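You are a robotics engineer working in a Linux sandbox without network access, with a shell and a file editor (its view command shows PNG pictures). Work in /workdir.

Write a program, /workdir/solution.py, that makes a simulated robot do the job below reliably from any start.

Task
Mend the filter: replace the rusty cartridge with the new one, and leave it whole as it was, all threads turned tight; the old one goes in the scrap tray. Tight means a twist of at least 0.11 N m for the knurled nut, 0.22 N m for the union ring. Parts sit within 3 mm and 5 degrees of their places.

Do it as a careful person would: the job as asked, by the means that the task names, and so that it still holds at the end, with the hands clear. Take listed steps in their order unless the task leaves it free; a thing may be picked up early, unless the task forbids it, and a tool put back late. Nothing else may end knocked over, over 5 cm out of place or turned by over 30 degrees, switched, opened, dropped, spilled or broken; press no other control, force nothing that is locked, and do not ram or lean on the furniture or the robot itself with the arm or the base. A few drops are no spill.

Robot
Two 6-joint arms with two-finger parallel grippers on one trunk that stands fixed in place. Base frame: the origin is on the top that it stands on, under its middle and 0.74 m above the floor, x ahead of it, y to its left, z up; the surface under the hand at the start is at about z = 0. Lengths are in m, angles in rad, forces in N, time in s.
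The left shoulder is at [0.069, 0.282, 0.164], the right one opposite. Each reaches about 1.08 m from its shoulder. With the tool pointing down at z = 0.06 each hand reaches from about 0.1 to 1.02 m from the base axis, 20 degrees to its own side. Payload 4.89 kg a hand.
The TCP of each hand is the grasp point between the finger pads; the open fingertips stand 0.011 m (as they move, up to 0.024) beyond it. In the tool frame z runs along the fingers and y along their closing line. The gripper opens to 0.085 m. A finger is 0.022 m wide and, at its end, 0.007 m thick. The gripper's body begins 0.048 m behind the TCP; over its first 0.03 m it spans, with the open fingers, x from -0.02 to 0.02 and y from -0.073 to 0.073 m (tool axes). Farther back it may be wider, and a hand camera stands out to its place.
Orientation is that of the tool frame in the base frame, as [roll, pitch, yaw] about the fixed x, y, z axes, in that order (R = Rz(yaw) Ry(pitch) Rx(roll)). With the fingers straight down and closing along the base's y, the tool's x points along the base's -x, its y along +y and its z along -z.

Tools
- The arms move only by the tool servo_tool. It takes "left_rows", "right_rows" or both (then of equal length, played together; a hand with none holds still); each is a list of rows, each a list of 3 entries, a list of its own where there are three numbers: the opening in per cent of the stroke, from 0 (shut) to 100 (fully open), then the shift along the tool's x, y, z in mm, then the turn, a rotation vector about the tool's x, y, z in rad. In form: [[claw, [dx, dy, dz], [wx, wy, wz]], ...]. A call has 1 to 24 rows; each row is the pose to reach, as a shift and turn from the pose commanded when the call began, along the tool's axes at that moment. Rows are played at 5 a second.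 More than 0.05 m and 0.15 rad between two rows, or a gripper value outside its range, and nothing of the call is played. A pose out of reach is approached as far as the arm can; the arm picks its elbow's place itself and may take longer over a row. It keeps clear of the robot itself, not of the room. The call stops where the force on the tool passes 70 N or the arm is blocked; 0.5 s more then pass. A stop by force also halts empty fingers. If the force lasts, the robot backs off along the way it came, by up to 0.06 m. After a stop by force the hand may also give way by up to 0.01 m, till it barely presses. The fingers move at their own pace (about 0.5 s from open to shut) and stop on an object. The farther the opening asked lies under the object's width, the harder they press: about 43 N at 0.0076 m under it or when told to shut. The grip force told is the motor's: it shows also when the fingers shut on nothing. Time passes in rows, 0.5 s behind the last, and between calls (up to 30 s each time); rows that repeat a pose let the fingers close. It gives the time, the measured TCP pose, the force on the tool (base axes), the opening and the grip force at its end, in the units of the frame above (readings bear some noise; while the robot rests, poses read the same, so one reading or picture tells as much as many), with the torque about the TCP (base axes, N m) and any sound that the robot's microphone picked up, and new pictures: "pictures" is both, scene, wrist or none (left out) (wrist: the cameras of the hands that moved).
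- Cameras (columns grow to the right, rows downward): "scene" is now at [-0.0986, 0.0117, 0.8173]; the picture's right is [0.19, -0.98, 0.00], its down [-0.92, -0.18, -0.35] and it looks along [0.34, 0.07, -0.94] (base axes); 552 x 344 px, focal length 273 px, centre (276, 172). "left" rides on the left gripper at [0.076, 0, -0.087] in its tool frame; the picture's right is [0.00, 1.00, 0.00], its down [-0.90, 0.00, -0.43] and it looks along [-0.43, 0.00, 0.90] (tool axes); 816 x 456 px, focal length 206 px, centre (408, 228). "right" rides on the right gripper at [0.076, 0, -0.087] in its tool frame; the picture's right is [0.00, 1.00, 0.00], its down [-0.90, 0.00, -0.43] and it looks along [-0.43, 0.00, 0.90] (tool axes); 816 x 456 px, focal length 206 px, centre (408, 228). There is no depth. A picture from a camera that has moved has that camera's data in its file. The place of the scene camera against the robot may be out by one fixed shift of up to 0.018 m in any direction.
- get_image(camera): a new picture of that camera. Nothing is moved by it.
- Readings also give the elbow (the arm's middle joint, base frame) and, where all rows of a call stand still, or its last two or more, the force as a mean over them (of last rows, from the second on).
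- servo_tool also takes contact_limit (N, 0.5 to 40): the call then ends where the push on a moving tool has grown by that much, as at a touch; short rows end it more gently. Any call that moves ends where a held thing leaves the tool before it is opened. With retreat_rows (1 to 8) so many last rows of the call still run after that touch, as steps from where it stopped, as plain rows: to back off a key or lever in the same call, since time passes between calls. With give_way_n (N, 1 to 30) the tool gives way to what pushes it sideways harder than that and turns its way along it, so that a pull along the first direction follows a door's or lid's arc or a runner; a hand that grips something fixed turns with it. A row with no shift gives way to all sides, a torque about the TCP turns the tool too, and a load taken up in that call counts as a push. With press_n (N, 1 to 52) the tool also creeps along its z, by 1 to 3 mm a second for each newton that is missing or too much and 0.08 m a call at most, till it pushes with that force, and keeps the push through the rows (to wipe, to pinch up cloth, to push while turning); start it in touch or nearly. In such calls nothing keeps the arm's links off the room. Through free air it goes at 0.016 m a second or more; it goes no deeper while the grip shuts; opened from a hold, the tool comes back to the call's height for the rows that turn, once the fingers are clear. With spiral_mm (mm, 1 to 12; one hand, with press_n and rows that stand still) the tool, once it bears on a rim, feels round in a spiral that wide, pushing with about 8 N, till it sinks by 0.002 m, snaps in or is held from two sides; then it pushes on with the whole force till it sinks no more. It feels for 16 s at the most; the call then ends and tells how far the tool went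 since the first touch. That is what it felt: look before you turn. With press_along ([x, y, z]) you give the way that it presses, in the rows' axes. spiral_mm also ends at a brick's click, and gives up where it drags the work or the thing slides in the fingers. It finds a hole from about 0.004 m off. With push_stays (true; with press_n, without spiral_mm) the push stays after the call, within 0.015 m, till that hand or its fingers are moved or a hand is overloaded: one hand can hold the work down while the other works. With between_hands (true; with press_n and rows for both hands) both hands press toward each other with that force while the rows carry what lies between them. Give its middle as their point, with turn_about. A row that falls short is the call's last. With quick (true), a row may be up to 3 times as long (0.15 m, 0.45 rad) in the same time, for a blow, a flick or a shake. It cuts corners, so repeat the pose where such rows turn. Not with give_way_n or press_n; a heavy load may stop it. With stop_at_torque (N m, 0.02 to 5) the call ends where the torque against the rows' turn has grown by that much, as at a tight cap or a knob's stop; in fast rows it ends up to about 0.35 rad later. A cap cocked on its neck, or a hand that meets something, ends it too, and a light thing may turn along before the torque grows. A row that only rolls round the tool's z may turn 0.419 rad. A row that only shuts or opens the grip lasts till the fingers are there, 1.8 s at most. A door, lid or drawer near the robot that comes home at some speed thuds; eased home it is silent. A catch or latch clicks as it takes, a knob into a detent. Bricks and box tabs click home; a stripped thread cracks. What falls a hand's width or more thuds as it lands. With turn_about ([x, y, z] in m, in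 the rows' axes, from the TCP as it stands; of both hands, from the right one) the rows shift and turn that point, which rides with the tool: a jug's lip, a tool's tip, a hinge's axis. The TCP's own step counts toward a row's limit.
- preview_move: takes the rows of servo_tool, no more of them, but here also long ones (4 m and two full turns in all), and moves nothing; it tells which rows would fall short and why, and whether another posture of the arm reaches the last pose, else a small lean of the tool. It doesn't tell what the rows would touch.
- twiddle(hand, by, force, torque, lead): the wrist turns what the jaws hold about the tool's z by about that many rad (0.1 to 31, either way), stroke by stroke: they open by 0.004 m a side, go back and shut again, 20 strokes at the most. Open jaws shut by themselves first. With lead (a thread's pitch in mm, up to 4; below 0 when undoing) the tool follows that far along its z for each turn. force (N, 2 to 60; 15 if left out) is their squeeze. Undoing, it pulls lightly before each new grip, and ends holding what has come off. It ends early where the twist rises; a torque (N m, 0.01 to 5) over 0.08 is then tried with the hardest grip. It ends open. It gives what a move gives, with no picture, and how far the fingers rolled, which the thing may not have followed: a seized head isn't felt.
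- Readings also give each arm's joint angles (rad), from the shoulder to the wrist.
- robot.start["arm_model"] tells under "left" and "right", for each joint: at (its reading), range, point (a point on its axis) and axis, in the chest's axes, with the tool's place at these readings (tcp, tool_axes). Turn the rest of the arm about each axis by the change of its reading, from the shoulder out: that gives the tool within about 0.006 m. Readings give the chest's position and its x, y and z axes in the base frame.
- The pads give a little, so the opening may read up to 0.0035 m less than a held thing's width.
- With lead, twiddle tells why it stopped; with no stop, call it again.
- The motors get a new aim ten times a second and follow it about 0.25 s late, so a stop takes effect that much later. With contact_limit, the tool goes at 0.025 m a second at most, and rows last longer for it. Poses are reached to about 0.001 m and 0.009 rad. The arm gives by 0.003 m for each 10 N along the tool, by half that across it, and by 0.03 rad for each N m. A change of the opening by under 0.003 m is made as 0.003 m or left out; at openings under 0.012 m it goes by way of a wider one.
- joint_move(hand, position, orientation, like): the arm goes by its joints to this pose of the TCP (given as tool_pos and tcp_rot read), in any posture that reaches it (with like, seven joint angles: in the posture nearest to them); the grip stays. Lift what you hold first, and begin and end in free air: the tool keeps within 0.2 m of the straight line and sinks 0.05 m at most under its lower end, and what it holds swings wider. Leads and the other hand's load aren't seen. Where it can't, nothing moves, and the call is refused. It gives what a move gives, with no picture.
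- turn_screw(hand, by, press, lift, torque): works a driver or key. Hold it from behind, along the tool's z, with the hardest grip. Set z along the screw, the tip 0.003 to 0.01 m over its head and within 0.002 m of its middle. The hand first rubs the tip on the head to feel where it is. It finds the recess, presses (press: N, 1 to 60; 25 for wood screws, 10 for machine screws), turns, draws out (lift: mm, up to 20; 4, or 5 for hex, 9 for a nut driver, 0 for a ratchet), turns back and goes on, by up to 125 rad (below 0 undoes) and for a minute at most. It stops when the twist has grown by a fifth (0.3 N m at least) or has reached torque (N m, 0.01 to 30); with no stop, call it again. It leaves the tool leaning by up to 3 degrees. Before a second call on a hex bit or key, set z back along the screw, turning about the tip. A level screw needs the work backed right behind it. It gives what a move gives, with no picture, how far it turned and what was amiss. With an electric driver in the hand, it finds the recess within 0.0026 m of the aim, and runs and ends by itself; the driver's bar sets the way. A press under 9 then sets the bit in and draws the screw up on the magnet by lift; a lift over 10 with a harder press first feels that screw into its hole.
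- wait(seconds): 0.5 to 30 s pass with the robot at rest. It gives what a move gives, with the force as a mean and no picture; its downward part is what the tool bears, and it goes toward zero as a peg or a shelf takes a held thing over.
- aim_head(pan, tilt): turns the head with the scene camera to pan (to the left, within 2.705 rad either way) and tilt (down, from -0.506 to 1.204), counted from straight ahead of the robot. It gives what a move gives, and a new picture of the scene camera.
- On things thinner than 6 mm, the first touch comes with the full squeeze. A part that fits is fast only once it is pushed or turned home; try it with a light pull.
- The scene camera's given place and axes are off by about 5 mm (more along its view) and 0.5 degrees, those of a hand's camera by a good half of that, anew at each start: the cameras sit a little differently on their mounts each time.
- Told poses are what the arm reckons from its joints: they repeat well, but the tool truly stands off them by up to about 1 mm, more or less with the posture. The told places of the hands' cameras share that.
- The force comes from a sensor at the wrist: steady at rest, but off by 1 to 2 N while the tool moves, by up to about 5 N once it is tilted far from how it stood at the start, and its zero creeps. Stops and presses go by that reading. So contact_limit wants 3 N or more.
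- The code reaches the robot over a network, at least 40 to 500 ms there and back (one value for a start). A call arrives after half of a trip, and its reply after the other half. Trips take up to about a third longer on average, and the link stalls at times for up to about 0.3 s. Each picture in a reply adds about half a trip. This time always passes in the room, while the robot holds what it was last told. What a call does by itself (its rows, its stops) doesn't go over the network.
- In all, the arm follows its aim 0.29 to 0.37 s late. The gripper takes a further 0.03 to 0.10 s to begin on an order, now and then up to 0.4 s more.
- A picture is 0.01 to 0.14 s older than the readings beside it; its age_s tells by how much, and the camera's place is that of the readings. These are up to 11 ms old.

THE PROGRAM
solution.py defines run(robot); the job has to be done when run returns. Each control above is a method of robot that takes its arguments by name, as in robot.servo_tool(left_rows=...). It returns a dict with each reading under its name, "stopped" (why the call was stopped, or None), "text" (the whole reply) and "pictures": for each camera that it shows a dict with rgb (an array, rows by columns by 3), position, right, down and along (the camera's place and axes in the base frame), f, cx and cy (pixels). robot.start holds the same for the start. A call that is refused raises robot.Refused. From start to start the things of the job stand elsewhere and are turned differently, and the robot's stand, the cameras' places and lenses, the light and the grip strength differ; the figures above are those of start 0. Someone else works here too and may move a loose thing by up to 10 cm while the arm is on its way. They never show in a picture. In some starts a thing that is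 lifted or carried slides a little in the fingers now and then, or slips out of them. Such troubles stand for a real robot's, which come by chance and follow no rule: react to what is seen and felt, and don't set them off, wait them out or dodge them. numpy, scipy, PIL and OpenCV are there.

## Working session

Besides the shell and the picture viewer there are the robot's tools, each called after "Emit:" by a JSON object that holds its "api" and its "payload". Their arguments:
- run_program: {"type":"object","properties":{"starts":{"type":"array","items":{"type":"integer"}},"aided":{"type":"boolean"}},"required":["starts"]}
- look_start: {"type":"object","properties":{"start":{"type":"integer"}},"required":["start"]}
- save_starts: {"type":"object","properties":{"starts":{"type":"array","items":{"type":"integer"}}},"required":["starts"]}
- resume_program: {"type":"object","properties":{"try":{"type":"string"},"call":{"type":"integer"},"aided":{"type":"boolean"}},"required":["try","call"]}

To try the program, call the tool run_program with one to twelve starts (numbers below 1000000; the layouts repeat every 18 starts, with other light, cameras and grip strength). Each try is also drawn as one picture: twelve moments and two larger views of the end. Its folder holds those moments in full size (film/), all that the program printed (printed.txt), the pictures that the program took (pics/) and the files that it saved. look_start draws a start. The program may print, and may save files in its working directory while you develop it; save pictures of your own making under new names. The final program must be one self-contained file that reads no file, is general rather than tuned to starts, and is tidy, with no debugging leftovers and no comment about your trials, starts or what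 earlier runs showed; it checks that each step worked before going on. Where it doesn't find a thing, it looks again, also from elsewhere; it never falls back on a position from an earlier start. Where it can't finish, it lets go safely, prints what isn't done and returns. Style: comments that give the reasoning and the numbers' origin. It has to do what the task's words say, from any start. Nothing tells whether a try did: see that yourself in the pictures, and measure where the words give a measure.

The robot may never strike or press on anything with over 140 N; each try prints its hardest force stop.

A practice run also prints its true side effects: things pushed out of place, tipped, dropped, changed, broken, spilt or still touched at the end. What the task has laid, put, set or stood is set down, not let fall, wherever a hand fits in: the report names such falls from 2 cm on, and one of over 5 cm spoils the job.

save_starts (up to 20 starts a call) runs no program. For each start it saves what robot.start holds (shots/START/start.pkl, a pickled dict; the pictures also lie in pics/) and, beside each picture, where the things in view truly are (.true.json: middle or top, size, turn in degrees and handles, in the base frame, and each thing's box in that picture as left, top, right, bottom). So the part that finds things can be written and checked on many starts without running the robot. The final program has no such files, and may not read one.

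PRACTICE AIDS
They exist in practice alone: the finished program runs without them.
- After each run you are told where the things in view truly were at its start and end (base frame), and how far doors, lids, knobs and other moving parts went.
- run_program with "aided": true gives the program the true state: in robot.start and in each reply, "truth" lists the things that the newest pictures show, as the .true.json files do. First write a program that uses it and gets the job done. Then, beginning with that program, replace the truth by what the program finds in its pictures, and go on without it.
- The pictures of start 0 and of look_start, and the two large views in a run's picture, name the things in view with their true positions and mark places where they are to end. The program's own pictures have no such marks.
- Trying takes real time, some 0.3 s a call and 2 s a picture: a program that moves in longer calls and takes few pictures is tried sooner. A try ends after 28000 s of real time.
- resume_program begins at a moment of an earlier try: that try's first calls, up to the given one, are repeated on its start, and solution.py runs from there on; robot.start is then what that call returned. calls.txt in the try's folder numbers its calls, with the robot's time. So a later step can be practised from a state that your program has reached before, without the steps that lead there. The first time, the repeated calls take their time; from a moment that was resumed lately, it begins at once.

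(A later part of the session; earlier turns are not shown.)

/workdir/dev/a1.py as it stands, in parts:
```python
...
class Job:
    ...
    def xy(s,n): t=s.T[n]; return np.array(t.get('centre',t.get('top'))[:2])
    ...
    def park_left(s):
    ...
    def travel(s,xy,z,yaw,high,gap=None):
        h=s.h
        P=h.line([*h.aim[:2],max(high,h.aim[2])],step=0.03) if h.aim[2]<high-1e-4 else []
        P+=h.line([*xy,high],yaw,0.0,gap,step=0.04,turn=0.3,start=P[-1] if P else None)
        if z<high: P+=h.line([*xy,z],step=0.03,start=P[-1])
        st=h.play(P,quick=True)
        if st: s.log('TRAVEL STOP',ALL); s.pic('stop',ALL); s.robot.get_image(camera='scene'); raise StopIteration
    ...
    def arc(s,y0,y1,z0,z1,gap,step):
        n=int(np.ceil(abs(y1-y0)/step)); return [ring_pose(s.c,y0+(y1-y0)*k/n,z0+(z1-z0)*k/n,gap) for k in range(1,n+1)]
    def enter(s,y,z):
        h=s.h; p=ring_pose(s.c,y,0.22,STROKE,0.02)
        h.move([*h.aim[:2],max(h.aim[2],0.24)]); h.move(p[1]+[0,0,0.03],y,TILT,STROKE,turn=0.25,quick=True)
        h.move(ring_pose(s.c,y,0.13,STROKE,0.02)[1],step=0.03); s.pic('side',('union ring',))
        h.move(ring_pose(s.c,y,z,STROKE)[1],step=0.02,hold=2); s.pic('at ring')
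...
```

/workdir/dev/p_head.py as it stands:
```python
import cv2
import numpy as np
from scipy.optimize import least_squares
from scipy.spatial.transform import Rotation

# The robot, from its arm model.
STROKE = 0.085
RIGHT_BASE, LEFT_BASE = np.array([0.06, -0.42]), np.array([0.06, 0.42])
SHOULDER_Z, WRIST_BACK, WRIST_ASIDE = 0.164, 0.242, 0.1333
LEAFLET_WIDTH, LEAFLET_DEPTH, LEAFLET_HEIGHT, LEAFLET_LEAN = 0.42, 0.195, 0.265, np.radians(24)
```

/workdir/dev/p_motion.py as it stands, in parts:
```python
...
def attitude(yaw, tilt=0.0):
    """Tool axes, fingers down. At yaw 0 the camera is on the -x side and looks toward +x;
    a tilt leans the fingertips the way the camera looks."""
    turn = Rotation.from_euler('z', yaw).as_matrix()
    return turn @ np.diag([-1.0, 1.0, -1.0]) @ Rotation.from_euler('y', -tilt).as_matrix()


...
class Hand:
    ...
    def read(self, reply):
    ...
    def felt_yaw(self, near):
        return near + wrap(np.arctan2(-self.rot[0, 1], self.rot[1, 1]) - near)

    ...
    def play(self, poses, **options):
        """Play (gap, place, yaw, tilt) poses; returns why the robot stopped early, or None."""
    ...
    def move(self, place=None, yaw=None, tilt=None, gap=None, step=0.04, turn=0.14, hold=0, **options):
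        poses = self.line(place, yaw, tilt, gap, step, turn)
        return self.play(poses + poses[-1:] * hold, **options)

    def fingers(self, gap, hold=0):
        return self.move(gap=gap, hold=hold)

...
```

Emit:
{"api": "run_program", "payload": {"starts": [18,19,20,21,22,23,24,25,26,27,28,29], "aided": true}}

```text
start 18: the program ran to its end; ended at 35 s after 27 calls; force stops 0; side effects: none; picture: runs/010_start18/film.png
truly, at the start (base frame, m): new cartridge middle [0.227, -0.025, 0.038], turned -11.0 degrees; end disc middle [0.19, 0.15, 0.15], turned -90.0 degrees; filter bowl middle [0.19, 0.15, 0.122], turned -90.0 degrees; knurled nut middle [0.19, 0.15, 0.161], turned -90.0 degrees; union ring middle [0.19, 0.15, 0.065], turned -90.0 degrees; rusty cartridge middle [0.19, 0.15, 0.109], turned -90.0 degrees; scrap tray top [0.21, -0.18, 0.004], turned -90.0 degrees; leaflet middle [0.436, 0.163, 0.133], turned -87.0 degrees
truly, at the end (base frame, m): new cartridge middle [0.227, -0.025, 0.038], turned -11.0 degrees; end disc middle [0.19, 0.15, 0.15], turned -90.0 degrees; filter bowl middle [0.19, 0.15, 0.122], turned -90.0 degrees; knurled nut middle [0.19, 0.15, 0.161], turned -90.0 degrees; union ring middle [0.19, 0.15, 0.065], turned -90.0 degrees; rusty cartridge middle [0.19, 0.15, 0.109], turned -90.0 degrees; scrap tray top [0.21, -0.18, 0.004], turned -90.0 degrees; scrap tray middle [0.21, -0.18, 0.013], turned -90.0 degrees; leaflet middle [0.436, 0.163, 0.133], turned -87.0 degrees
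start [ 0.4682 -0.0779  0.4407] [0.4457 0.405  0.3983] [0.443 0.084 0.    1.241 1.325 1.571 0.445] [-0.316 -0.297  0.     1.688  1.393  1.571 -0.316] 0.0005926535897933238 0.0004067537566463386
pic overview   t6 p[ 0.2401 -0.08    0.34  ] y0.00 F[-0.2 -0.2  0.8] Tz0.01 w0.0851 g0.1 []  
pic overview   t8 p[0.2404 0.1407 0.3398] y0.00 F[ 0.4 -0.1  0.6] Tz0.01 w0.0851 g0.0 []  
left (0.14, np.float64(1.2000000000000002))
left q [-1.203  0.054  0.     0.59   0.648  1.571 -0.003] None
pic overview   t15 p[0.1605 0.1004 0.3402] y3.14 F[ 0.3  0.2 -0.2] Tz-0.01 w0.0851 g0.0 []  
pic cal        t17 p[0.1916 0.1488 0.2145] y3.93 F[-0.2  0.2  0.4] Tz0.02 w0.0851 g0.1 []  
pic cal        t19 p[0.192  0.1494 0.2145] y2.36 F[-0.5 -0.4 -0.2] Tz0.01 w0.0851 g0.2 []  
pic cal        t21 p[0.1919 0.1493 0.2142] y0.79 F[-0.5  0.1  0.3] Tz0.03 w0.0851 g0.1 []  
pic cal        t23 p[0.1919 0.1492 0.2147] y-0.79 F[-0.3  0.3  0.2] Tz0.00 w0.0851 g0.1 []  
pic bowl       t26 p[0.1921 0.1492 0.1589] y1.57 F[ 0.5 -0.4  0.7] Tz0.02 w0.0851 g0.0 []  
yaw 0.03 1.5707963267948966
pic above      t30 p[ 0.2274 -0.0255  0.1396] y1.57 F[0.2 0.3 0.5] Tz0.03 w0.0552 g0.1 []  
None
pic at         t34 p[ 0.2275 -0.0245  0.0736] y1.57 F[ 0.4 -0.1  0.6] Tz0.01 w0.0552 g0.1 [('new ca', [0.227, -0.025, 0.038], -11.0, 0)]

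start 19: the program ran to its end; ended at 38 s after 27 calls; force stops 0; side effects: none; picture: runs/010_start19/film.png
truly, at the start (base frame, m): new cartridge middle [0.139, -0.001, 0.038], turned -95.0 degrees; end disc middle [0.19, 0.15, 0.15], turned -90.0 degrees; filter bowl middle [0.19, 0.15, 0.122], turned -90.0 degrees; knurled nut middle [0.19, 0.15, 0.161], turned -90.0 degrees; union ring middle [0.19, 0.15, 0.065], turned -90.0 degrees; rusty cartridge middle [0.19, 0.15, 0.109], turned -90.0 degrees; scrap tray top [0.259, 0.018, 0.004], turned 23.0 degrees; leaflet middle [0.497, 0.169, 0.133], turned -88.0 degrees; scrap tray middle [0.259, 0.018, 0.013], turned 23.0 degrees
truly, at the end (base frame, m): new cartridge middle [0.139, -0.001, 0.038], turned -95.0 degrees; end disc middle [0.19, 0.15, 0.15], turned -90.0 degrees; filter bowl middle [0.19, 0.15, 0.122], turned -90.0 degrees; knurled nut middle [0.19, 0.15, 0.161], turned -90.0 degrees; union ring middle [0.19, 0.15, 0.065], turned -90.0 degrees; rusty cartridge middle [0.19, 0.15, 0.109], turned -90.0 degrees; scrap tray top [0.259, 0.018, 0.004], turned 23.0 degrees; scrap tray middle [0.259, 0.018, 0.013], turned 23.0 degrees; leaflet middle [0.497, 0.169, 0.133], turned -88.0 degrees
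start [0.386  0.0437 0.3332] [0.4223 0.5546 0.4136] [0.719 0.14  0.    1.457 1.595 1.571 0.719] [-0.71  -0.288  0.     1.642  1.354  1.571 -0.712] 0.0004073464102067881 -0.0015926535897932137
pic overview   t6 p[ 0.2397 -0.0801  0.3395] y0.00 F[ 0.3  0.2 -0.9] Tz0.00 w0.0851 g0.1 []  
pic overview   t8 p[0.2403 0.1402 0.339 ] y0.00 F[ 0.2  0.  -0.5] Tz0.00 w0.0851 g0.1 []  
left (0.14, np.float64(1.2000000000000002))
left q [-1.204  0.059  0.     0.583  0.639  1.569 -0.003] None
pic overview   t16 p[0.1599 0.1002 0.3403] y3.14 F[0.3 0.3 0.1] Tz0.00 w0.0851 g0.0 []  
pic cal        t18 p[0.1916 0.1492 0.2147] y3.93 F[ 0.3 -0.1  0.6] Tz0.01 w0.0851 g0.1 []  
pic cal        t20 p[0.1915 0.149  0.2147] y2.36 F[0.3 0.4 0. ] Tz0.01 w0.0851 g0.0 []  
pic cal        t23 p[0.1916 0.149  0.2145] y0.79 F[ 0.2  0.2 -0.1] Tz0.02 w0.0851 g0.0 []  
pic cal        t25 p[0.1915 0.149  0.2144] y-0.79 F[0.3 0.5 0.2] Tz0.01 w0.0851 g0.1 []  
pic bowl       t29 p[0.1922 0.1491 0.1595] y1.57 F[0.8 0.5 0.2] Tz0.02 w0.0851 g0.1 []  
yaw 0.027382006122008504 2.879793265790644
pic above      t33 p[ 0.1389 -0.0005  0.1396] y2.88 F[-0.4 -0.1  0.1] Tz0.02 w0.055 g0.0 []  
None
pic at         t36 p[ 0.1389 -0.001   0.0736] y2.88 F[ 0.9  0.1 -0.1] Tz0.02 w0.055 g0.0 [('new ca', [0.139, -0.001, 0.038], -95.0, 0)]

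start 20: the program ran to its end; ended at 33 s after 27 calls; force stops 0; side effects: none; picture: runs/010_start20/film.png
truly, at the start (base frame, m): new cartridge middle [0.285, 0.224, 0.038], turned -146.0 degrees; end disc middle [0.19, 0.15, 0.15], turned -90.0 degrees; filter bowl middle [0.19, 0.15, 0.122], turned -90.0 degrees; knurled nut middle [0.19, 0.15, 0.161], turned -90.0 degrees; union ring middle [0.19, 0.15, 0.065], turned -90.0 degrees; rusty cartridge middle [0.19, 0.15, 0.109], turned -90.0 degrees; scrap tray top [0.166, -0.11, 0.004], turned -48.0 degrees; leaflet middle [0.494, 0.088, 0.133], turned -87.0 degrees
truly, at the end (base frame, m): new cartridge middle [0.285, 0.224, 0.038], turned -146.0 degrees; end disc middle [0.19, 0.15, 0.15], turned -90.0 degrees; filter bowl middle [0.19, 0.15, 0.122], turned -90.0 degrees; knurled nut middle [0.19, 0.15, 0.161], turned -90.0 degrees; union ring middle [0.19, 0.15, 0.065], turned -90.0 degrees; rusty cartridge middle [0.19, 0.15, 0.109], turned -90.0 degrees; scrap tray top [0.166, -0.11, 0.004], turned -48.0 degrees; leaflet middle [0.494, 0.088, 0.133], turned -87.0 degrees; scrap tray middle [0.166, -0.11, 0.013], turned -48.0 degrees
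start [0.3871 0.033  0.3783] [0.4443 0.6392 0.3757] [0.703 0.122 0.    1.36  1.482 1.571 0.705] [-0.826 -0.164  0.     1.648  1.484  1.571 -0.826] -0.0015926535897932137 0.0005926535897931018
pic overview   t7 p[ 0.2396 -0.0799  0.3399] y0.00 F[-0.6  0.   1. ] Tz0.00 w0.0853 g0.0 []  
pic overview   t9 p[0.2398 0.1405 0.3397] y0.00 F[-0.4  0.4  0.6] Tz0.01 w0.0853 g0.0 []  
left (np.float64(0.09411360707152822), np.float64(0.0))
left q [0.    0.054 0.    0.592 0.649 1.573 0.   ] None
pic overview   t14 p[0.1599 0.1004 0.3402] y3.14 F[0.5 0.3 0.3] Tz0.00 w0.0853 g0.0 []  
pic cal        t16 p[0.1914 0.1495 0.215 ] y3.93 F[-1.  -0.3  0.7] Tz0.00 w0.0853 g0.1 []  
pic cal        t18 p[0.1922 0.1494 0.2152] y2.36 F[-0.2  0.1  0.7] Tz0.01 w0.0853 g0.1 []  
pic cal        t20 p[0.1922 0.1493 0.2149] y0.79 F[0.  0.6 0.6] Tz0.01 w0.0853 g0.1 []  
pic cal        t22 p[0.192  0.1493 0.2152] y-0.79 F[-0.7  0.5  0.3] Tz0.01 w0.0853 g0.1 []  
pic bowl       t25 p[0.192  0.1493 0.1604] y1.57 F[-0.4  0.7  0.3] Tz0.02 w0.0853 g0.0 []  
yaw 0.03 1.5707963267948966
pic above      t28 p[0.2847 0.2248 0.1401] y1.57 F[0.  0.5 0.4] Tz0.01 w0.0552 g0.1 []  
None
pic at         t32 p[0.2844 0.2246 0.0741] y1.57 F[-0.4  0.6  0.7] Tz0.01 w0.0552 g0.0 [('new ca', [0.285, 0.224, 0.038], -146.0, 0)]

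start 21: the program ran to its end; ended at 38 s after 27 calls; force stops 0; side effects: none; picture: runs/010_start21/film.png
truly, at the start (base frame, m): new cartridge middle [0.277, -0.047, 0.038], turned -71.0 degrees; end disc middle [0.19, 0.15, 0.15], turned -90.0 degrees; filter bowl middle [0.19, 0.15, 0.122], turned -90.0 degrees; knurled nut middle [0.19, 0.15, 0.161], turned -90.0 degrees; union ring middle [0.19, 0.15, 0.065], turned -90.0 degrees; rusty cartridge middle [0.19, 0.15, 0.109], turned -90.0 degrees; scrap tray top [0.21, -0.18, 0.004], turned -90.0 degrees; leaflet middle [0.409, 0.264, 0.133], turned -109.0 degrees
truly, at the end (base frame, m): new cartridge middle [0.277, -0.047, 0.038], turned -71.0 degrees; end disc middle [0.19, 0.15, 0.15], turned -90.0 degrees; filter bowl middle [0.19, 0.15, 0.122], turned -90.0 degrees; knurled nut middle [0.19, 0.15, 0.161], turned -90.0 degrees; union ring middle [0.19, 0.15, 0.065], turned -90.0 degrees; rusty cartridge middle [0.19, 0.15, 0.109], turned -90.0 degrees; scrap tray top [0.21, -0.18, 0.004], turned -90.0 degrees; scrap tray middle [0.21, -0.18, 0.013], turned -90.0 degrees; leaflet middle [0.409, 0.264, 0.133], turned -109.0 degrees
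start [ 0.558  -0.0553  0.3687] [0.4854 0.282  0.4019] [0.414 0.267 0.    1.211 1.478 1.571 0.414] [ 0.009 -0.145  0.     1.566  1.422  1.571  0.009] 0.0004073464102067881 -0.0005938388963215857
pic overview   t6 p[ 0.2393 -0.08    0.339 ] y0.00 F[0.2 0.  0.6] Tz0.00 w0.0851 g0.1 []  
pic overview   t8 p[0.2396 0.1405 0.3393] y0.00 F[ 0.2 -0.2  0.1] Tz-0.01 w0.0851 g0.0 []  
left (0.14, np.float64(1.2000000000000002))
left q [-1.208  0.054  0.     0.59   0.644  1.566 -0.005] None
pic overview   t16 p[0.1601 0.1006 0.3396] y3.14 F[-0.2  0.3 -0.2] Tz-0.02 w0.0851 g0.1 []  
pic cal        t18 p[0.1922 0.1493 0.2146] y3.93 F[ 0.1 -0.2  0. ] Tz0.00 w0.0851 g0.0 []  
pic cal        t20 p[0.1922 0.1493 0.2144] y2.36 F[ 0.1 -0.4  0. ] Tz0.01 w0.0851 g0.1 []  
pic cal        t22 p[0.1923 0.149  0.2143] y0.79 F[0.2 0.  0. ] Tz0.00 w0.0851 g0.0 []  
pic cal        t25 p[0.1926 0.1496 0.2143] y-0.79 F[-0.2 -0.3  0.2] Tz-0.01 w0.0851 g0.1 []  
pic bowl       t29 p[0.1923 0.1494 0.1596] y1.57 F[-0.1  0.1 -0.1] Tz0.00 w0.0851 g0.1 []  
yaw 0.03 1.5707963267948966
pic above      t33 p[ 0.2772 -0.0466  0.1395] y1.57 F[ 0.1 -0.1  0. ] Tz-0.01 w0.0552 g0.1 []  
None
pic at         t36 p[ 0.2774 -0.0461  0.0738] y1.57 F[0.2 0.  0.1] Tz-0.01 w0.0552 g0.0 [('new ca', [0.277, -0.047, 0.038], -71.0, 0)]

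start 22: the program ran to its end; ended at 35 s after 27 calls; force stops 0; side effects: none; picture: runs/010_start22/film.png
truly, at the start (base frame, m): new cartridge middle [0.257, 0.015, 0.038], turned -138.0 degrees; end disc middle [0.19, 0.1, 0.15], turned -90.0 degrees; filter bowl middle [0.19, 0.1, 0.122], turned -90.0 degrees; knurled nut middle [0.19, 0.1, 0.161], turned -90.0 degrees; union ring middle [0.19, 0.1, 0.065], turned -90.0 degrees; rusty cartridge middle [0.19, 0.1, 0.109], turned -90.0 degrees; scrap tray top [0.137, -0.104, 0.004], turned 2.0 degrees; leaflet middle [0.412, 0.178, 0.133], turned -85.0 degrees
truly, at the end (base frame, m): new cartridge middle [0.257, 0.015, 0.038], turned -138.0 degrees; end disc middle [0.19, 0.1, 0.15], turned -90.0 degrees; filter bowl middle [0.19, 0.1, 0.122], turned -90.0 degrees; knurled nut middle [0.19, 0.1, 0.161], turned -90.0 degrees; union ring middle [0.19, 0.1, 0.065], turned -90.0 degrees; rusty cartridge middle [0.19, 0.1, 0.109], turned -90.0 degrees; scrap tray top [0.137, -0.104, 0.004], turned 2.0 degrees; scrap tray middle [0.137, -0.104, 0.013], turned 2.0 degrees; leaflet middle [0.412, 0.178, 0.133], turned -85.0 degrees
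start [ 0.3794 -0.083   0.4387] [0.5283 0.3805 0.3973] [ 0.518 -0.086  0.     1.415  1.33   1.571  0.52 ] [-0.204 -0.089  0.     1.527  1.438  1.571 -0.204] 0.00040734641020656603 0.0005926535897931018
pic overview   t6 p[ 0.2402 -0.0797  0.3401] y0.00 F[-0.1  0.2  0.8] Tz0.03 w0.085 g0.1 []  
pic overview   t8 p[0.2398 0.1401 0.3397] y0.00 F[ 0.1 -0.4  0.5] Tz0.01 w0.085 g0.1 []  
left (np.float64(0.13912530338616813), np.float64(0.30000000000000004))
left q [-0.302  0.054  0.     0.592  0.649  1.567 -0.005] None
pic overview   t14 p[0.1602 0.0998 0.3401] y3.14 F[-0.1 -0.1  0.2] Tz0.01 w0.085 g0.2 []  
pic cal        t16 p[0.1921 0.099  0.2158] y3.93 F[ 0.2 -0.4  0.5] Tz0.02 w0.085 g0.1 []  
pic cal        t18 p[0.1921 0.0991 0.2155] y2.36 F[ 0.2 -0.1  0.6] Tz0.03 w0.085 g0.1 []  
pic cal        t20 p[0.1921 0.0991 0.2154] y0.79 F[-0.3 -0.2  0.1] Tz0.03 w0.085 g0.1 []  
pic cal        t23 p[0.1922 0.0992 0.2153] y-0.79 F[0.5 0.4 0.5] Tz0.02 w0.085 g0.0 []  
pic bowl       t26 p[0.1918 0.0991 0.1603] y1.57 F[0.1 0.3 0.9] Tz0.03 w0.085 g0.1 []  
yaw 0.0294764012244017 1.832595714594046
pic above      t30 p[0.257  0.0148 0.1398] y1.83 F[0.3 0.2 0.1] Tz0.00 w0.0554 g0.1 []  
None
pic at         t34 p[0.2568 0.0148 0.0743] y1.83 F[ 0.3 -0.3  0.6] Tz0.01 w0.0554 g0.1 [('new ca', [0.257, 0.015, 0.038], -138.0, 0)]

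start 23: the program ran to its end; ended at 38 s after 27 calls; force stops 0; side effects: none; picture: runs/010_start23/film.png
truly, at the start (base frame, m): new cartridge middle [0.054, -0.092, 0.038], turned 110.0 degrees; end disc middle [0.19, 0.05, 0.15], turned -90.0 degrees; filter bowl middle [0.19, 0.05, 0.122], turned -90.0 degrees; knurled nut middle [0.19, 0.05, 0.161], turned -90.0 degrees; union ring middle [0.19, 0.05, 0.065], turned -90.0 degrees; rusty cartridge middle [0.19, 0.05, 0.109], turned -90.0 degrees; scrap tray top [0.21, -0.28, 0.004], turned -90.0 degrees; leaflet middle [0.506, 0.078, 0.133], turned -75.0 degrees
truly, at the end (base frame, m): new cartridge middle [0.054, -0.092, 0.038], turned 110.0 degrees; end disc middle [0.19, 0.05, 0.15], turned -90.0 degrees; filter bowl middle [0.19, 0.05, 0.122], turned -90.0 degrees; knurled nut middle [0.19, 0.05, 0.161], turned -90.0 degrees; union ring middle [0.19, 0.05, 0.065], turned -90.0 degrees; rusty cartridge middle [0.19, 0.05, 0.109], turned -90.0 degrees; scrap tray middle [0.21, -0.28, 0.013], turned -90.0 degrees
start [ 0.5653 -0.5323  0.3818] [0.5594 0.0456 0.3554] [-0.48   0.023  0.     1.461  1.484  1.571 -0.48 ] [0.426 0.281 0.    1.227 1.51  1.571 0.424] -0.0004105317179559087 -0.0015938388963212535
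pic overview   t8 p[ 0.2399 -0.0804  0.3408] y0.00 F[ 0.1 -0.5  0.9] Tz0.00 w0.085 g0.1 []  
pic overview   t10 p[0.2394 0.1399 0.3401] y0.00 F[ 0.3 -0.5  0.4] Tz0.00 w0.085 g0.2 []  
left (0.14, np.float64(0.0))
left q [-0.002  0.051  0.     0.597  0.654  1.573 -0.005] None
pic overview   t17 p[0.1599 0.1004 0.3409] y3.14 F[0.3 0.1 0.5] Tz0.00 w0.085 g0.0 []  
pic cal        t18 p[0.1917 0.049  0.216 ] y3.93 F[-0.2  0.1  1.1] Tz0.01 w0.085 g0.0 []  
pic cal        t21 p[0.1917 0.0489 0.2158] y2.36 F[0.3 0.4 0.8] Tz0.01 w0.085 g0.1 []  
pic cal        t23 p[0.1917 0.0489 0.2156] y0.79 F[0.  0.4 0.6] Tz0.01 w0.085 g0.0 []  
pic cal        t25 p[0.1917 0.0488 0.2156] y-0.79 F[0.2 0.2 0.8] Tz0.00 w0.085 g0.0 []  
pic bowl       t29 p[0.192  0.0491 0.1609] y1.57 F[ 0.6 -0.2  0.8] Tz0.01 w0.085 g0.1 []  
yaw 0.0294764012244017 1.832595714594046
pic above      t33 p[ 0.0538 -0.092   0.1399] y1.83 F[0.2 0.6 1. ] Tz0.00 w0.0554 g0.1 []  
None
pic at         t36 p[ 0.0538 -0.0917  0.0743] y1.83 F[0.1 0.1 1.4] Tz0.00 w0.0554 g0.0 [('new ca', [0.054, -0.092, 0.038], 110.0, 0)]

start 24: the program ran to its end; ended at 33 s after 27 calls; force stops 0; side effects: none; picture: runs/010_start24/film.png
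truly, at the start (base frame, m): new cartridge middle [0.196, -0.003, 0.038], turned -21.0 degrees; end disc middle [0.19, 0.15, 0.15], turned -90.0 degrees; filter bowl middle [0.19, 0.15, 0.122], turned -90.0 degrees; knurled nut middle [0.19, 0.15, 0.161], turned -90.0 degrees; union ring middle [0.19, 0.15, 0.065], turned -90.0 degrees; rusty cartridge middle [0.19, 0.15, 0.109], turned -90.0 degrees; scrap tray top [0.165, -0.129, 0.004], turned 158.0 degrees; leaflet middle [0.479, 0.144, 0.133], turned -71.0 degrees; scrap tray middle [0.165, -0.129, 0.013], turned 158.0 degrees
truly, at the end (base frame, m): new cartridge middle [0.196, -0.003, 0.038], turned -21.0 degrees; end disc middle [0.19, 0.15, 0.15], turned -90.0 degrees; filter bowl middle [0.19, 0.15, 0.122], turned -90.0 degrees; knurled nut middle [0.19, 0.15, 0.161], turned -90.0 degrees; union ring middle [0.19, 0.15, 0.065], turned -90.0 degrees; rusty cartridge middle [0.19, 0.15, 0.109], turned -90.0 degrees; scrap tray top [0.165, -0.129, 0.004], turned 158.0 degrees; scrap tray middle [0.165, -0.129, 0.013], turned 158.0 degrees; leaflet middle [0.479, 0.144, 0.133], turned -71.0 degrees
start [0.3882 0.0096 0.3637] [0.4499 0.3351 0.4132] [0.668 0.075 0.    1.45  1.527 1.571 0.668] [-0.129 -0.257  0.     1.623  1.365  1.571 -0.129] 0.0005958388975426665 0.0004073464102067881
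pic overview   t5 p[ 0.2397 -0.08    0.34  ] y0.00 F[0.1 0.1 0.5] Tz0.02 w0.0853 g0.1 []  
pic overview   t7 p[0.2397 0.1406 0.3399] y0.00 F[-0.1 -0.1  0.4] Tz0.01 w0.0853 g0.1 []  
left (0.14, np.float64(1.2000000000000002))
left q [-1.204  0.059  0.     0.585  0.639  1.567 -0.005] None
pic overview   t14 p[0.1602 0.1007 0.3407] y3.14 F[ 0.6  0.5 -0.1] Tz0.00 w0.0853 g0.1 []  
pic cal        t16 p[0.1924 0.1495 0.215 ] y3.93 F[-0.1  0.5  0.9] Tz0.01 w0.0853 g0.0 []  
pic cal        t18 p[0.1921 0.1493 0.2148] y2.36 F[ 0.1 -0.2  0.5] Tz0.02 w0.0853 g0.0 []  
pic cal        t20 p[0.1921 0.1493 0.215 ] y0.79 F[0.  0.4 0.7] Tz0.01 w0.0853 g0.1 []  
pic cal        t22 p[0.1923 0.1492 0.2147] y-0.79 F[-0.1  0.1  0.4] Tz0.01 w0.0853 g0.0 []  
pic bowl       t25 p[0.1921 0.1496 0.1601] y1.57 F[ 0.  -0.1  0.8] Tz0.02 w0.0853 g0.1 []  
yaw 0.03 1.5707963267948966
pic above      t28 p[ 0.1959 -0.0023  0.1396] y1.57 F[ 0.1 -0.3  0.7] Tz0.01 w0.0551 g0.0 []  
None
pic at         t32 p[ 0.1959 -0.0026  0.0741] y1.57 F[0.1 0.  0.7] Tz0.02 w0.0551 g0.1 [('new ca', [0.196, -0.003, 0.038], -21.0, 0)]

start 25: the program ran to its end; ended at 35 s after 27 calls; force stops 0; side effects: none; picture: runs/010_start25/film.png
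truly, at the start (base frame, m): new cartridge middle [0.121, 0.226, 0.038], turned -33.0 degrees; end disc middle [0.09, 0.15, 0.15], turned -90.0 degrees; filter bowl middle [0.09, 0.15, 0.122], turned -90.0 degrees; knurled nut middle [0.09, 0.15, 0.161], turned -90.0 degrees; union ring middle [0.09, 0.15, 0.065], turned -90.0 degrees; rusty cartridge middle [0.09, 0.15, 0.109], turned -90.0 degrees; scrap tray top [0.153, -0.035, 0.004], turned -167.0 degrees; leaflet middle [0.397, 0.117, 0.133], turned -90.0 degrees
truly, at the end (base frame, m): new cartridge middle [0.121, 0.226, 0.038], turned -33.0 degrees; end disc middle [0.09, 0.15, 0.15], turned -90.0 degrees; filter bowl middle [0.09, 0.15, 0.122], turned -90.0 degrees; knurled nut middle [0.09, 0.15, 0.161], turned -90.0 degrees; union ring middle [0.09, 0.15, 0.065], turned -90.0 degrees; rusty cartridge middle [0.09, 0.15, 0.109], turned -90.0 degrees; scrap tray top [0.153, -0.035, 0.004], turned -167.0 degrees; leaflet middle [0.397, 0.117, 0.133], turned -90.0 degrees; scrap tray middle [0.153, -0.035, 0.013], turned -167.0 degrees
start [0.4668 0.0862 0.3597] [0.5122 0.5727 0.4245] [0.686 0.349 0.    1.124 1.473 1.571 0.686] [-0.611 -0.061  0.     1.431  1.37   1.571 -0.609] 0.0004073464102067881 0.0015926535897932137
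pic overview   t6 p[ 0.2398 -0.0796  0.3402] y0.00 F[0.6 0.6 0.7] Tz-0.01 w0.0853 g0.0 []  
pic overview   t8 p[0.2395 0.1406 0.3395] y0.00 F[-0.7  0.4 -0.2] Tz0.00 w0.0853 g0.1 []  
left (np.float64(0.09676215749557054), np.float64(1.2000000000000002))
left q [-1.203  0.059  0.     0.583  0.641  1.571 -0.005] None
pic overview   t16 p[0.1595 0.1005 0.3402] y3.14 F[0.1 0.7 0.2] Tz-0.01 w0.0853 g0.0 []  
pic cal        t17 p[0.0917 0.1492 0.2148] y3.93 F[ 0.4 -0.1  0.4] Tz0.00 w0.0853 g0.1 []  
pic cal        t19 p[0.0921 0.1491 0.2149] y2.36 F[-0.1  0.2  0.3] Tz0.00 w0.0853 g0.0 []  
pic cal        t21 p[0.0921 0.1492 0.2147] y0.79 F[-0.4 -0.1  0.1] Tz0.00 w0.0853 g0.0 []  
pic cal        t23 p[0.0922 0.1494 0.2145] y-0.79 F[-0.2  0.2  0. ] Tz-0.01 w0.0853 g0.1 []  
pic bowl       t26 p[0.0922 0.1494 0.1602] y1.57 F[0.  0.3 1.1] Tz-0.02 w0.0853 g0.1 []  
yaw 0.013301087632966412 3.665191429188092
pic above      t30 p[0.1212 0.2265 0.1394] y3.67 F[-0.8 -0.1 -0.2] Tz-0.01 w0.0552 g0.0 []  
None
pic at         t34 p[0.121  0.2259 0.0738] y3.67 F[-0.6  0.1 -0.1] Tz-0.01 w0.0552 g0.0 [('new ca', [0.121, 0.226, 0.038], -33.0, 0)]

start 26: the program ran to its end; ended at 37 s after 27 calls; force stops 0; side effects: none; picture: runs/010_start26/film.png
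truly, at the start (base frame, m): new cartridge middle [0.292, 0.162, 0.038], turned 134.0 degrees; end disc middle [0.19, 0.15, 0.15], turned -90.0 degrees; filter bowl middle [0.19, 0.15, 0.122], turned -90.0 degrees; knurled nut middle [0.19, 0.15, 0.161], turned -90.0 degrees; union ring middle [0.19, 0.15, 0.065], turned -90.0 degrees; rusty cartridge middle [0.19, 0.15, 0.109], turned -90.0 degrees; scrap tray top [0.21, -0.18, 0.004], turned -90.0 degrees; leaflet middle [0.48, 0.231, 0.133], turned -88.0 degrees
truly, at the end (base frame, m): new cartridge middle [0.292, 0.162, 0.038], turned 134.0 degrees; end disc middle [0.19, 0.15, 0.15], turned -90.0 degrees; filter bowl middle [0.19, 0.15, 0.122], turned -90.0 degrees; knurled nut middle [0.19, 0.15, 0.161], turned -90.0 degrees; union ring middle [0.19, 0.15, 0.065], turned -90.0 degrees; rusty cartridge middle [0.19, 0.15, 0.109], turned -90.0 degrees; scrap tray top [0.21, -0.18, 0.004], turned -90.0 degrees; leaflet middle [0.48, 0.231, 0.133], turned -88.0 degrees; scrap tray middle [0.21, -0.18, 0.013], turned -90.0 degrees
start [ 0.3884 -0.0091  0.4462] [0.4068 0.3854 0.4201] [0.639 0.07  0.    1.243 1.311 1.571 0.639] [-0.295 -0.377  0.     1.682  1.306  1.571 -0.298] -0.0004073464102067881 -0.0015926535897933247
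pic overview   t5 p[ 0.2396 -0.0799  0.34  ] y0.00 F[-0.5  0.5  0.6] Tz0.02 w0.0853 g0.1 []  
pic overview   t8 p[0.2394 0.1405 0.3396] y0.00 F[-0.1 -0.2 -0.3] Tz0.00 w0.0853 g0.0 []  
left (0.14, np.float64(1.2000000000000002))
left q [-1.203  0.063  0.     0.578  0.637  1.571 -0.005] None
pic overview   t16 p[0.1597 0.0998 0.34  ] y3.14 F[0.  0.  0.1] Tz-0.01 w0.0853 g0.1 []  
pic cal        t18 p[0.1914 0.1488 0.2146] y3.93 F[-0.5  0.1  0.4] Tz0.01 w0.0853 g0.1 []  
pic cal        t20 p[0.1913 0.1488 0.2146] y2.36 F[-0.9  0.   0.5] Tz0.02 w0.0853 g0.1 []  
pic cal        t22 p[0.1914 0.1486 0.215 ] y0.79 F[-0.8  0.7  1.5] Tz0.00 w0.0853 g0.1 []  
pic cal        t24 p[0.1913 0.1487 0.2144] y-0.79 F[-0.2  0.5  0.6] Tz0.01 w0.0853 g0.0 []  
pic bowl       t28 p[0.1913 0.1486 0.16  ] y1.57 F[-0.4  0.2  0.6] Tz0.02 w0.0853 g0.0 []  
yaw 0.027905604897606805 2.617993877991494
pic above      t32 p[0.2921 0.1622 0.1394] y2.62 F[-0.5 -0.2  0.9] Tz0.01 w0.0552 g0.0 []  
None
pic at         t35 p[0.2917 0.1617 0.0732] y2.62 F[-0.4  0.4  0.9] Tz0.00 w0.0552 g0.0 [('new ca', [0.292, 0.162, 0.038], 134.0, 0)]

start 27: the program ran to its end; ended at 43 s after 27 calls; force stops 0; side effects: none; picture: runs/010_start27/film.png
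truly, at the start (base frame, m): new cartridge middle [0.256, 0.18, 0.038], turned 127.0 degrees; end disc middle [0.19, 0.15, 0.15], turned -90.0 degrees; filter bowl middle [0.19, 0.15, 0.122], turned -90.0 degrees; knurled nut middle [0.19, 0.15, 0.161], turned -90.0 degrees; union ring middle [0.19, 0.15, 0.065], turned -90.0 degrees; rusty cartridge middle [0.19, 0.15, 0.109], turned -90.0 degrees; scrap tray top [0.21, -0.18, 0.004], turned -90.0 degrees; leaflet middle [0.488, 0.229, 0.133], turned -98.0 degrees
truly, at the end (base frame, m): new cartridge middle [0.256, 0.18, 0.038], turned 127.0 degrees; end disc middle [0.19, 0.15, 0.15], turned -90.0 degrees; filter bowl middle [0.19, 0.15, 0.122], turned -90.0 degrees; knurled nut middle [0.19, 0.15, 0.161], turned -90.0 degrees; union ring middle [0.19, 0.15, 0.065], turned -90.0 degrees; rusty cartridge middle [0.19, 0.15, 0.109], turned -90.0 degrees; scrap tray top [0.21, -0.18, 0.004], turned -90.0 degrees; leaflet middle [0.488, 0.229, 0.133], turned -98.0 degrees; scrap tray middle [0.21, -0.18, 0.013], turned -90.0 degrees
start [0.4744 0.0156 0.4076] [0.4905 0.4836 0.3741] [0.585 0.239 0.    1.145 1.384 1.571 0.585] [-0.461 -0.18   0.     1.663  1.482  1.571 -0.457] -0.0005926535897931018 0.0015934682821154844
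pic overview   t7 p[ 0.2399 -0.0803  0.34  ] y0.00 F[-0.2 -0.1 -0.1] Tz0.01 w0.0852 g0.0 []  
pic overview   t10 p[0.2392 0.1399 0.3392] y0.00 F[-0.2 -0.3 -0.6] Tz0.01 w0.0852 g0.1 []  
left (np.float64(0.1113961354852408), np.float64(1.2000000000000002))
left q [-1.208  0.059  0.     0.581  0.639  1.564 -0.009] None
pic overview   t18 p[0.1604 0.0996 0.3406] y3.14 F[-0.3  0.  -0.5] Tz0.00 w0.0852 g0.1 []  
pic cal        t20 p[0.1919 0.148  0.2144] y3.93 F[ 0.2 -0.2 -0.3] Tz0.02 w0.0852 g0.1 []  
pic cal        t23 p[0.192  0.148  0.2147] y2.36 F[ 0.  -0.1 -0.1] Tz0.02 w0.0852 g0.0 []  
pic cal        t26 p[0.1912 0.1481 0.2153] y0.79 F[ 0.2  0.  -0.1] Tz-0.01 w0.0852 g0.1 []  
pic cal        t28 p[0.1916 0.1479 0.2149] y-0.79 F[ 0.  -0.1 -0.2] Tz0.02 w0.0852 g0.1 []  
pic bowl       t33 p[0.1916 0.1481 0.1593] y1.57 F[-0.1  0.6 -0.4] Tz0.00 w0.0852 g0.0 []  
yaw 0.005880281963575946 2.879793265790644
pic above      t37 p[0.2558 0.1794 0.14  ] y2.88 F[ 0.1  0.3 -0.2] Tz0.01 w0.0553 g0.1 []  
None
pic at         t41 p[0.2557 0.1795 0.0737] y2.88 F[-0.1  0.  -0.1] Tz0.01 w0.0553 g0.1 [('new ca', [0.256, 0.18, 0.038], 127.0, 0)]

start 28: the program ran to its end; ended at 42 s after 27 calls; force stops 0; side effects: none; picture: runs/010_start28/film.png
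truly, at the start (base frame, m): new cartridge middle [0.118, 0.159, 0.038], turned -134.0 degrees; end disc middle [0.19, 0.15, 0.15], turned -90.0 degrees; filter bowl middle [0.19, 0.15, 0.122], turned -90.0 degrees; knurled nut middle [0.19, 0.15, 0.161], turned -90.0 degrees; union ring middle [0.19, 0.15, 0.065], turned -90.0 degrees; rusty cartridge middle [0.19, 0.15, 0.109], turned -90.0 degrees; scrap tray top [0.21, -0.18, 0.004], turned -90.0 degrees; leaflet middle [0.453, 0.218, 0.133], turned -93.0 degrees
truly, at the end (base frame, m): new cartridge middle [0.118, 0.159, 0.038], turned -134.0 degrees; end disc middle [0.19, 0.15, 0.15], turned -90.0 degrees; filter bowl middle [0.19, 0.15, 0.122], turned -90.0 degrees; knurled nut middle [0.19, 0.15, 0.161], turned -90.0 degrees; union ring middle [0.19, 0.15, 0.065], turned -90.0 degrees; rusty cartridge middle [0.19, 0.15, 0.109], turned -90.0 degrees; scrap tray top [0.21, -0.18, 0.004], turned -90.0 degrees; leaflet middle [0.453, 0.218, 0.133], turned -93.0 degrees; scrap tray middle [0.21, -0.18, 0.013], turned -90.0 degrees
start [0.386  0.0374 0.3772] [0.3826 0.5199 0.4123] [0.71  0.129 0.    1.354 1.485 1.571 0.71 ] [-0.709 -0.408  0.     1.721  1.312  1.571 -0.709] 0.0005926535897931018 -0.0004073464102067881
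pic overview   t6 p[ 0.2397 -0.08    0.3398] y0.00 F[ 0.1 -0.3  0.3] Tz0.01 w0.0853 g0.0 []  
pic overview   t9 p[0.2396 0.1402 0.34  ] y0.00 F[-0.3 -0.1 -0.8] Tz0.00 w0.0853 g0.1 []  
left (0.14, np.float64(1.2000000000000002))
left q [-1.204  0.058  0.     0.585  0.642  1.571 -0.005] None
pic overview   t17 p[0.1603 0.0998 0.3407] y3.14 F[-0.2  0.4 -0.5] Tz0.00 w0.0853 g0.1 []  
pic cal        t20 p[0.1916 0.1488 0.2149] y3.93 F[-0.7 -0.2 -0.5] Tz0.01 w0.0853 g0.1 []  
pic cal        t22 p[0.1916 0.1488 0.2149] y2.36 F[-0.3  0.1 -0.3] Tz0.01 w0.0853 g0.0 []  
pic cal        t25 p[0.1917 0.1492 0.2156] y0.79 F[ 0.  -0.4 -0.3] Tz0.01 w0.0853 g0.1 []  
pic cal        t27 p[0.1917 0.1493 0.2152] y-0.79 F[ 0.3  0.4 -0.7] Tz0.01 w0.0853 g0.1 []  
pic bowl       t32 p[0.1919 0.1496 0.1601] y1.57 F[-0.4  0.  -0.2] Tz0.01 w0.0853 g0.0 []  
yaw 0.006465924632293766 0.5235987755982989
pic above      t36 p[0.1181 0.1591 0.14  ] y0.52 F[-0.4 -0.1  0.2] Tz0.02 w0.0551 g0.1 []  
None
pic at         t40 p[0.1181 0.1596 0.0743] y0.52 F[-0.5 -0.4 -0.1] Tz0.01 w0.0551 g0.0 [('new ca', [0.118, 0.159, 0.038], -134.0, 0)]

start 29: the program ran to its end; ended at 44 s after 27 calls; force stops 0; side effects: none; picture: runs/010_start29/film.png
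truly, at the start (base frame, m): new cartridge middle [0.067, -0.095, 0.038], turned -63.0 degrees; end disc middle [0.19, 0.05, 0.15], turned -90.0 degrees; filter bowl middle [0.19, 0.05, 0.122], turned -90.0 degrees; knurled nut middle [0.19, 0.05, 0.161], turned -90.0 degrees; union ring middle [0.19, 0.05, 0.065], turned -90.0 degrees; rusty cartridge middle [0.19, 0.05, 0.109], turned -90.0 degrees; scrap tray top [0.21, -0.28, 0.004], turned -90.0 degrees; leaflet middle [0.441, -0.028, 0.133], turned -74.0 degrees
truly, at the end (base frame, m): new cartridge middle [0.067, -0.095, 0.038], turned -63.0 degrees; end disc middle [0.19, 0.05, 0.15], turned -90.0 degrees; filter bowl middle [0.19, 0.05, 0.122], turned -90.0 degrees; knurled nut middle [0.19, 0.05, 0.161], turned -90.0 degrees; union ring middle [0.19, 0.05, 0.065], turned -90.0 degrees; rusty cartridge middle [0.19, 0.05, 0.109], turned -90.0 degrees; scrap tray top [0.21, -0.28, 0.004], turned -90.0 degrees; scrap tray middle [0.21, -0.28, 0.013], turned -90.0 degrees; leaflet middle [0.441, -0.028, 0.133], turned -74.0 degrees
start [ 0.4728 -0.3016  0.3731] [0.4734 0.0362 0.4043] [-0.038 -0.195  0.     1.679  1.484  1.571 -0.038] [0.508 0.143 0.    1.269 1.412 1.571 0.51 ] -0.0005926535897931018 -0.0005926535897933238
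pic overview   t7 p[ 0.2394 -0.08    0.3402] y0.00 F[-0.2 -0.1 -0.1] Tz0.02 w0.0853 g0.1 []  
pic overview   t10 p[0.2391 0.1398 0.3387] y0.00 F[-0.4 -0.3 -0.6] Tz0.00 w0.0853 g0.0 []  
left (0.14, np.float64(0.0))
left q [0.    0.056 0.    0.585 0.646 1.571 0.   ] None
pic overview   t17 p[0.1596 0.0991 0.3401] y3.14 F[ 0.4 -0.2 -0.1] Tz0.01 w0.0853 g0.2 []  
pic cal        t20 p[0.1913 0.0482 0.215 ] y3.93 F[-0.2 -0.1  0.5] Tz0.00 w0.0853 g0.1 []  
pic cal        t23 p[0.1914 0.0485 0.2149] y2.36 F[-0.1 -0.3  0.3] Tz0.00 w0.0853 g0.0 []  
pic cal        t26 p[0.1915 0.0484 0.2147] y0.79 F[-0.3  0.  -0.1] Tz0.02 w0.0853 g0.0 []  
pic cal        t28 p[0.1916 0.0484 0.2145] y-0.79 F[ 0.2 -0.4 -0.2] Tz0.00 w0.0853 g0.1 []  
pic bowl       t33 p[0.1916 0.0488 0.1602] y1.57 F[-0.4 -0.1  0. ] Tz0.02 w0.0853 g0.1 []  
yaw 0.03 1.5707963267948966
pic above      t37 p[ 0.0671 -0.0959  0.1398] y1.57 F[ 0.5 -0.6  0.1] Tz0.00 w0.0552 g0.0 []  
None
pic at         t42 p[ 0.0669 -0.0957  0.0734] y1.57 F[ 0.  -0.5  0.2] Tz0.03 w0.0552 g0.0 [('new ca', [0.067, -0.095, 0.038], -63.0, 0)]
```

```bash
cd /workdir && sed -n 93,99p runs/009_start0/calls.txt | cut -c1-150; cat > dev/c2.py <<'EOF'

def run(robot):
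    s=Job(robot); h=s.h
    out=open('log.txt','w')
    def rd(tag,n=2):
        T=[h.torque[2]]
        for _ in range(n): h.read(robot.wait(seconds=0.5)); T.append(h.torque[2])
        t=[x for x in h.reply.get('truth',[])]
        extra=[l for l in h.reply['text'].split('\n') if 'crack' in l or 'sound' in l]
        print(tag,'cmd %.3f felt %.3f'%(h.yaw,h.felt_yaw(h.yaw)),np.round(T,3),h.force.round(1),h.width,extra,file=out,flush=True)
        return np.mean(T)
    if robot.start['time']>1:
        rd('open',6); h.fingers(0,2); rd('grip')
        for k in range(8): h.move(yaw=h.yaw+0.025,hold=1); rd('undo')
        h.move(yaw=h.yaw+1.5,turn=0.41); rd('undone')
        r=robot.twiddle(hand='right',by=3.0,torque=0.16,lead=1.0); print(r['text'],file=out)
        h.read(r); h.aim=h.pos.copy(); h.yaw=h.felt_yaw(h.yaw); h.axes=attitude(h.yaw); h.gap=h.width
        h.fingers(0,2); rd('grip')
        for k in range(10): h.move(yaw=h.yaw+0.025,hold=1); rd('undo')
        h.fingers(0.034); h.move(yaw=1.5,turn=0.41); h.fingers(0); h.move(yaw=3.5,turn=0.41); rd('undone')
        st=h.move(yaw=0.5,turn=0.125,stop_at_torque=0.1); print(st,file=out); rd('stop')
        for k in range(40):
            h.move(yaw=h.yaw-0.025,hold=1); txt=h.reply['text']; t=rd('tight',1)
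            if 'crack' in txt: print(txt,file=out); break
        h.fingers(0.04)
        return
    s.c=c=s.xy('union ring'); s.fr=0.024; s.loose={}
    s.park_left(); s.travel(c+[0,-0.03],0.26,np.pi/2,0.34); z=0.067
    y=1.9; s.enter(y,z); rd('open',6); h.fingers(0.045,2); rd('grip')
    for k in range(8): h.play(s.arc(h.yaw,h.yaw+0.025,z,z,0.045,0.05)*2); rd('undo')
    h.play(s.arc(h.yaw,2.6,z,z,0.045,0.13)); rd('undone')
    st=h.play(s.arc(h.yaw,1.4,z,z,0.045,0.06),stop_at_torque=0.25); print(st,file=out); rd('stop')
    for k in range(30):
        h.play(s.arc(h.yaw,h.yaw-0.025,z,z,0.045,0.05)*2); txt=h.reply['text']; rd('tight',1)
        if 'crack' in txt: print(txt,file=out); break
    h.fingers(STROKE,2); rd('open')
EOF
cat dev/p_head.py dev/p_motion.py dev/p_room.py dev/a1.py dev/c2.py > solution.py
```

```text
93 251.5 s servo_tool
94 252.8 s servo_tool
95 253.1 s get_image
96 258.4 s servo_tool
97 259.6 s servo_tool
98 260.7 s servo_tool
99 261.8 s servo_tool
```

Emit:
{"api": "run_program", "payload": {"starts": [0], "aided": true}}

```text
start 0: the program ran to its end; ended at 155 s after 111 calls; force stops 0; side effects: none; picture: runs/011_start0/film.png
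truly, at the start (base frame, m): new cartridge middle [0.227, -0.025, 0.038], turned -11.0 degrees; end disc middle [0.19, 0.15, 0.15], turned -90.0 degrees; filter bowl middle [0.19, 0.15, 0.122], turned -90.0 degrees; knurled nut middle [0.19, 0.15, 0.161], turned -90.0 degrees; union ring middle [0.19, 0.15, 0.065], turned -90.0 degrees; rusty cartridge middle [0.19, 0.15, 0.109], turned -90.0 degrees; scrap tray top [0.21, -0.18, 0.004], turned -90.0 degrees; leaflet middle [0.436, 0.163, 0.133], turned -87.0 degrees
truly, at the end (base frame, m): new cartridge middle [0.227, -0.025, 0.038], turned -11.0 degrees; end disc middle [0.19, 0.15, 0.15], turned -90.0 degrees; filter bowl middle [0.19, 0.15, 0.122], turned -90.0 degrees; knurled nut middle [0.19, 0.15, 0.161], turned -90.0 degrees; union ring middle [0.19, 0.15, 0.065], turned -108.0 degrees; rusty cartridge middle [0.19, 0.15, 0.109], turned -90.0 degrees; scrap tray top [0.21, -0.18, 0.004], turned -90.0 degrees; leaflet middle [0.436, 0.163, 0.133], turned -87.0 degrees; scrap tray middle [0.21, -0.18, 0.013], turned -90.0 degrees
left (0.14, np.float64(1.2000000000000002))
left q [-1.208  0.052  0.     0.593  0.648  1.566 -0.009] None
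pic side       t13 p[0.1988 0.121  0.1349] y1.90 F[-0.5 -1.3  0.4] Tz-0.07 w0.0851 g0.0 [('union ', [0.19, 0.15, 0.065], -90.0, 0)]  
pic at ring    t16 p[0.1926 0.1404 0.0715] y1.90 F[-0.6 -1.6  0.5] Tz-0.17 w0.0851 g0.0 []
```

Emit:
{"api": "resume_program", "payload": {"try": "009_start0", "call": 96, "aided": true}}

```text
start 0: the program ran to its end; ended at 483 s after 160 calls; force stops 0; side effects: none; picture: runs/012_start0/film.png
truly, at the start (base frame, m): new cartridge middle [0.227, -0.025, 0.038], turned -11.0 degrees; end disc middle [0.19, 0.15, 0.15], turned -90.0 degrees; filter bowl middle [0.19, 0.15, 0.122], turned -90.0 degrees; knurled nut middle [0.19, 0.15, 0.161], turned -90.0 degrees; union ring middle [0.19, 0.15, 0.065], turned -90.0 degrees; rusty cartridge middle [0.19, 0.15, 0.109], turned -90.0 degrees; scrap tray top [0.21, -0.18, 0.004], turned -90.0 degrees; leaflet middle [0.436, 0.163, 0.133], turned -87.0 degrees
truly, at the end (base frame, m): new cartridge middle [0.227, -0.025, 0.038], turned -11.0 degrees; end disc middle [0.191, 0.15, 0.151], turned 95.0 degrees; filter bowl middle [0.379, -0.16, 0.056], turned -90.0 degrees; knurled nut middle [0.36, -0.28, 0.006], turned -105.0 degrees; union ring middle [0.379, -0.16, 0.009], turned -43.0 degrees; rusty cartridge middle [0.19, 0.151, 0.109], turned -94.0 degrees; scrap tray top [0.21, -0.18, 0.004], turned -90.0 degrees; leaflet middle [0.436, 0.163, 0.133], turned -87.0 degrees; scrap tray middle [0.21, -0.18, 0.013], turned -90.0 degrees
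```

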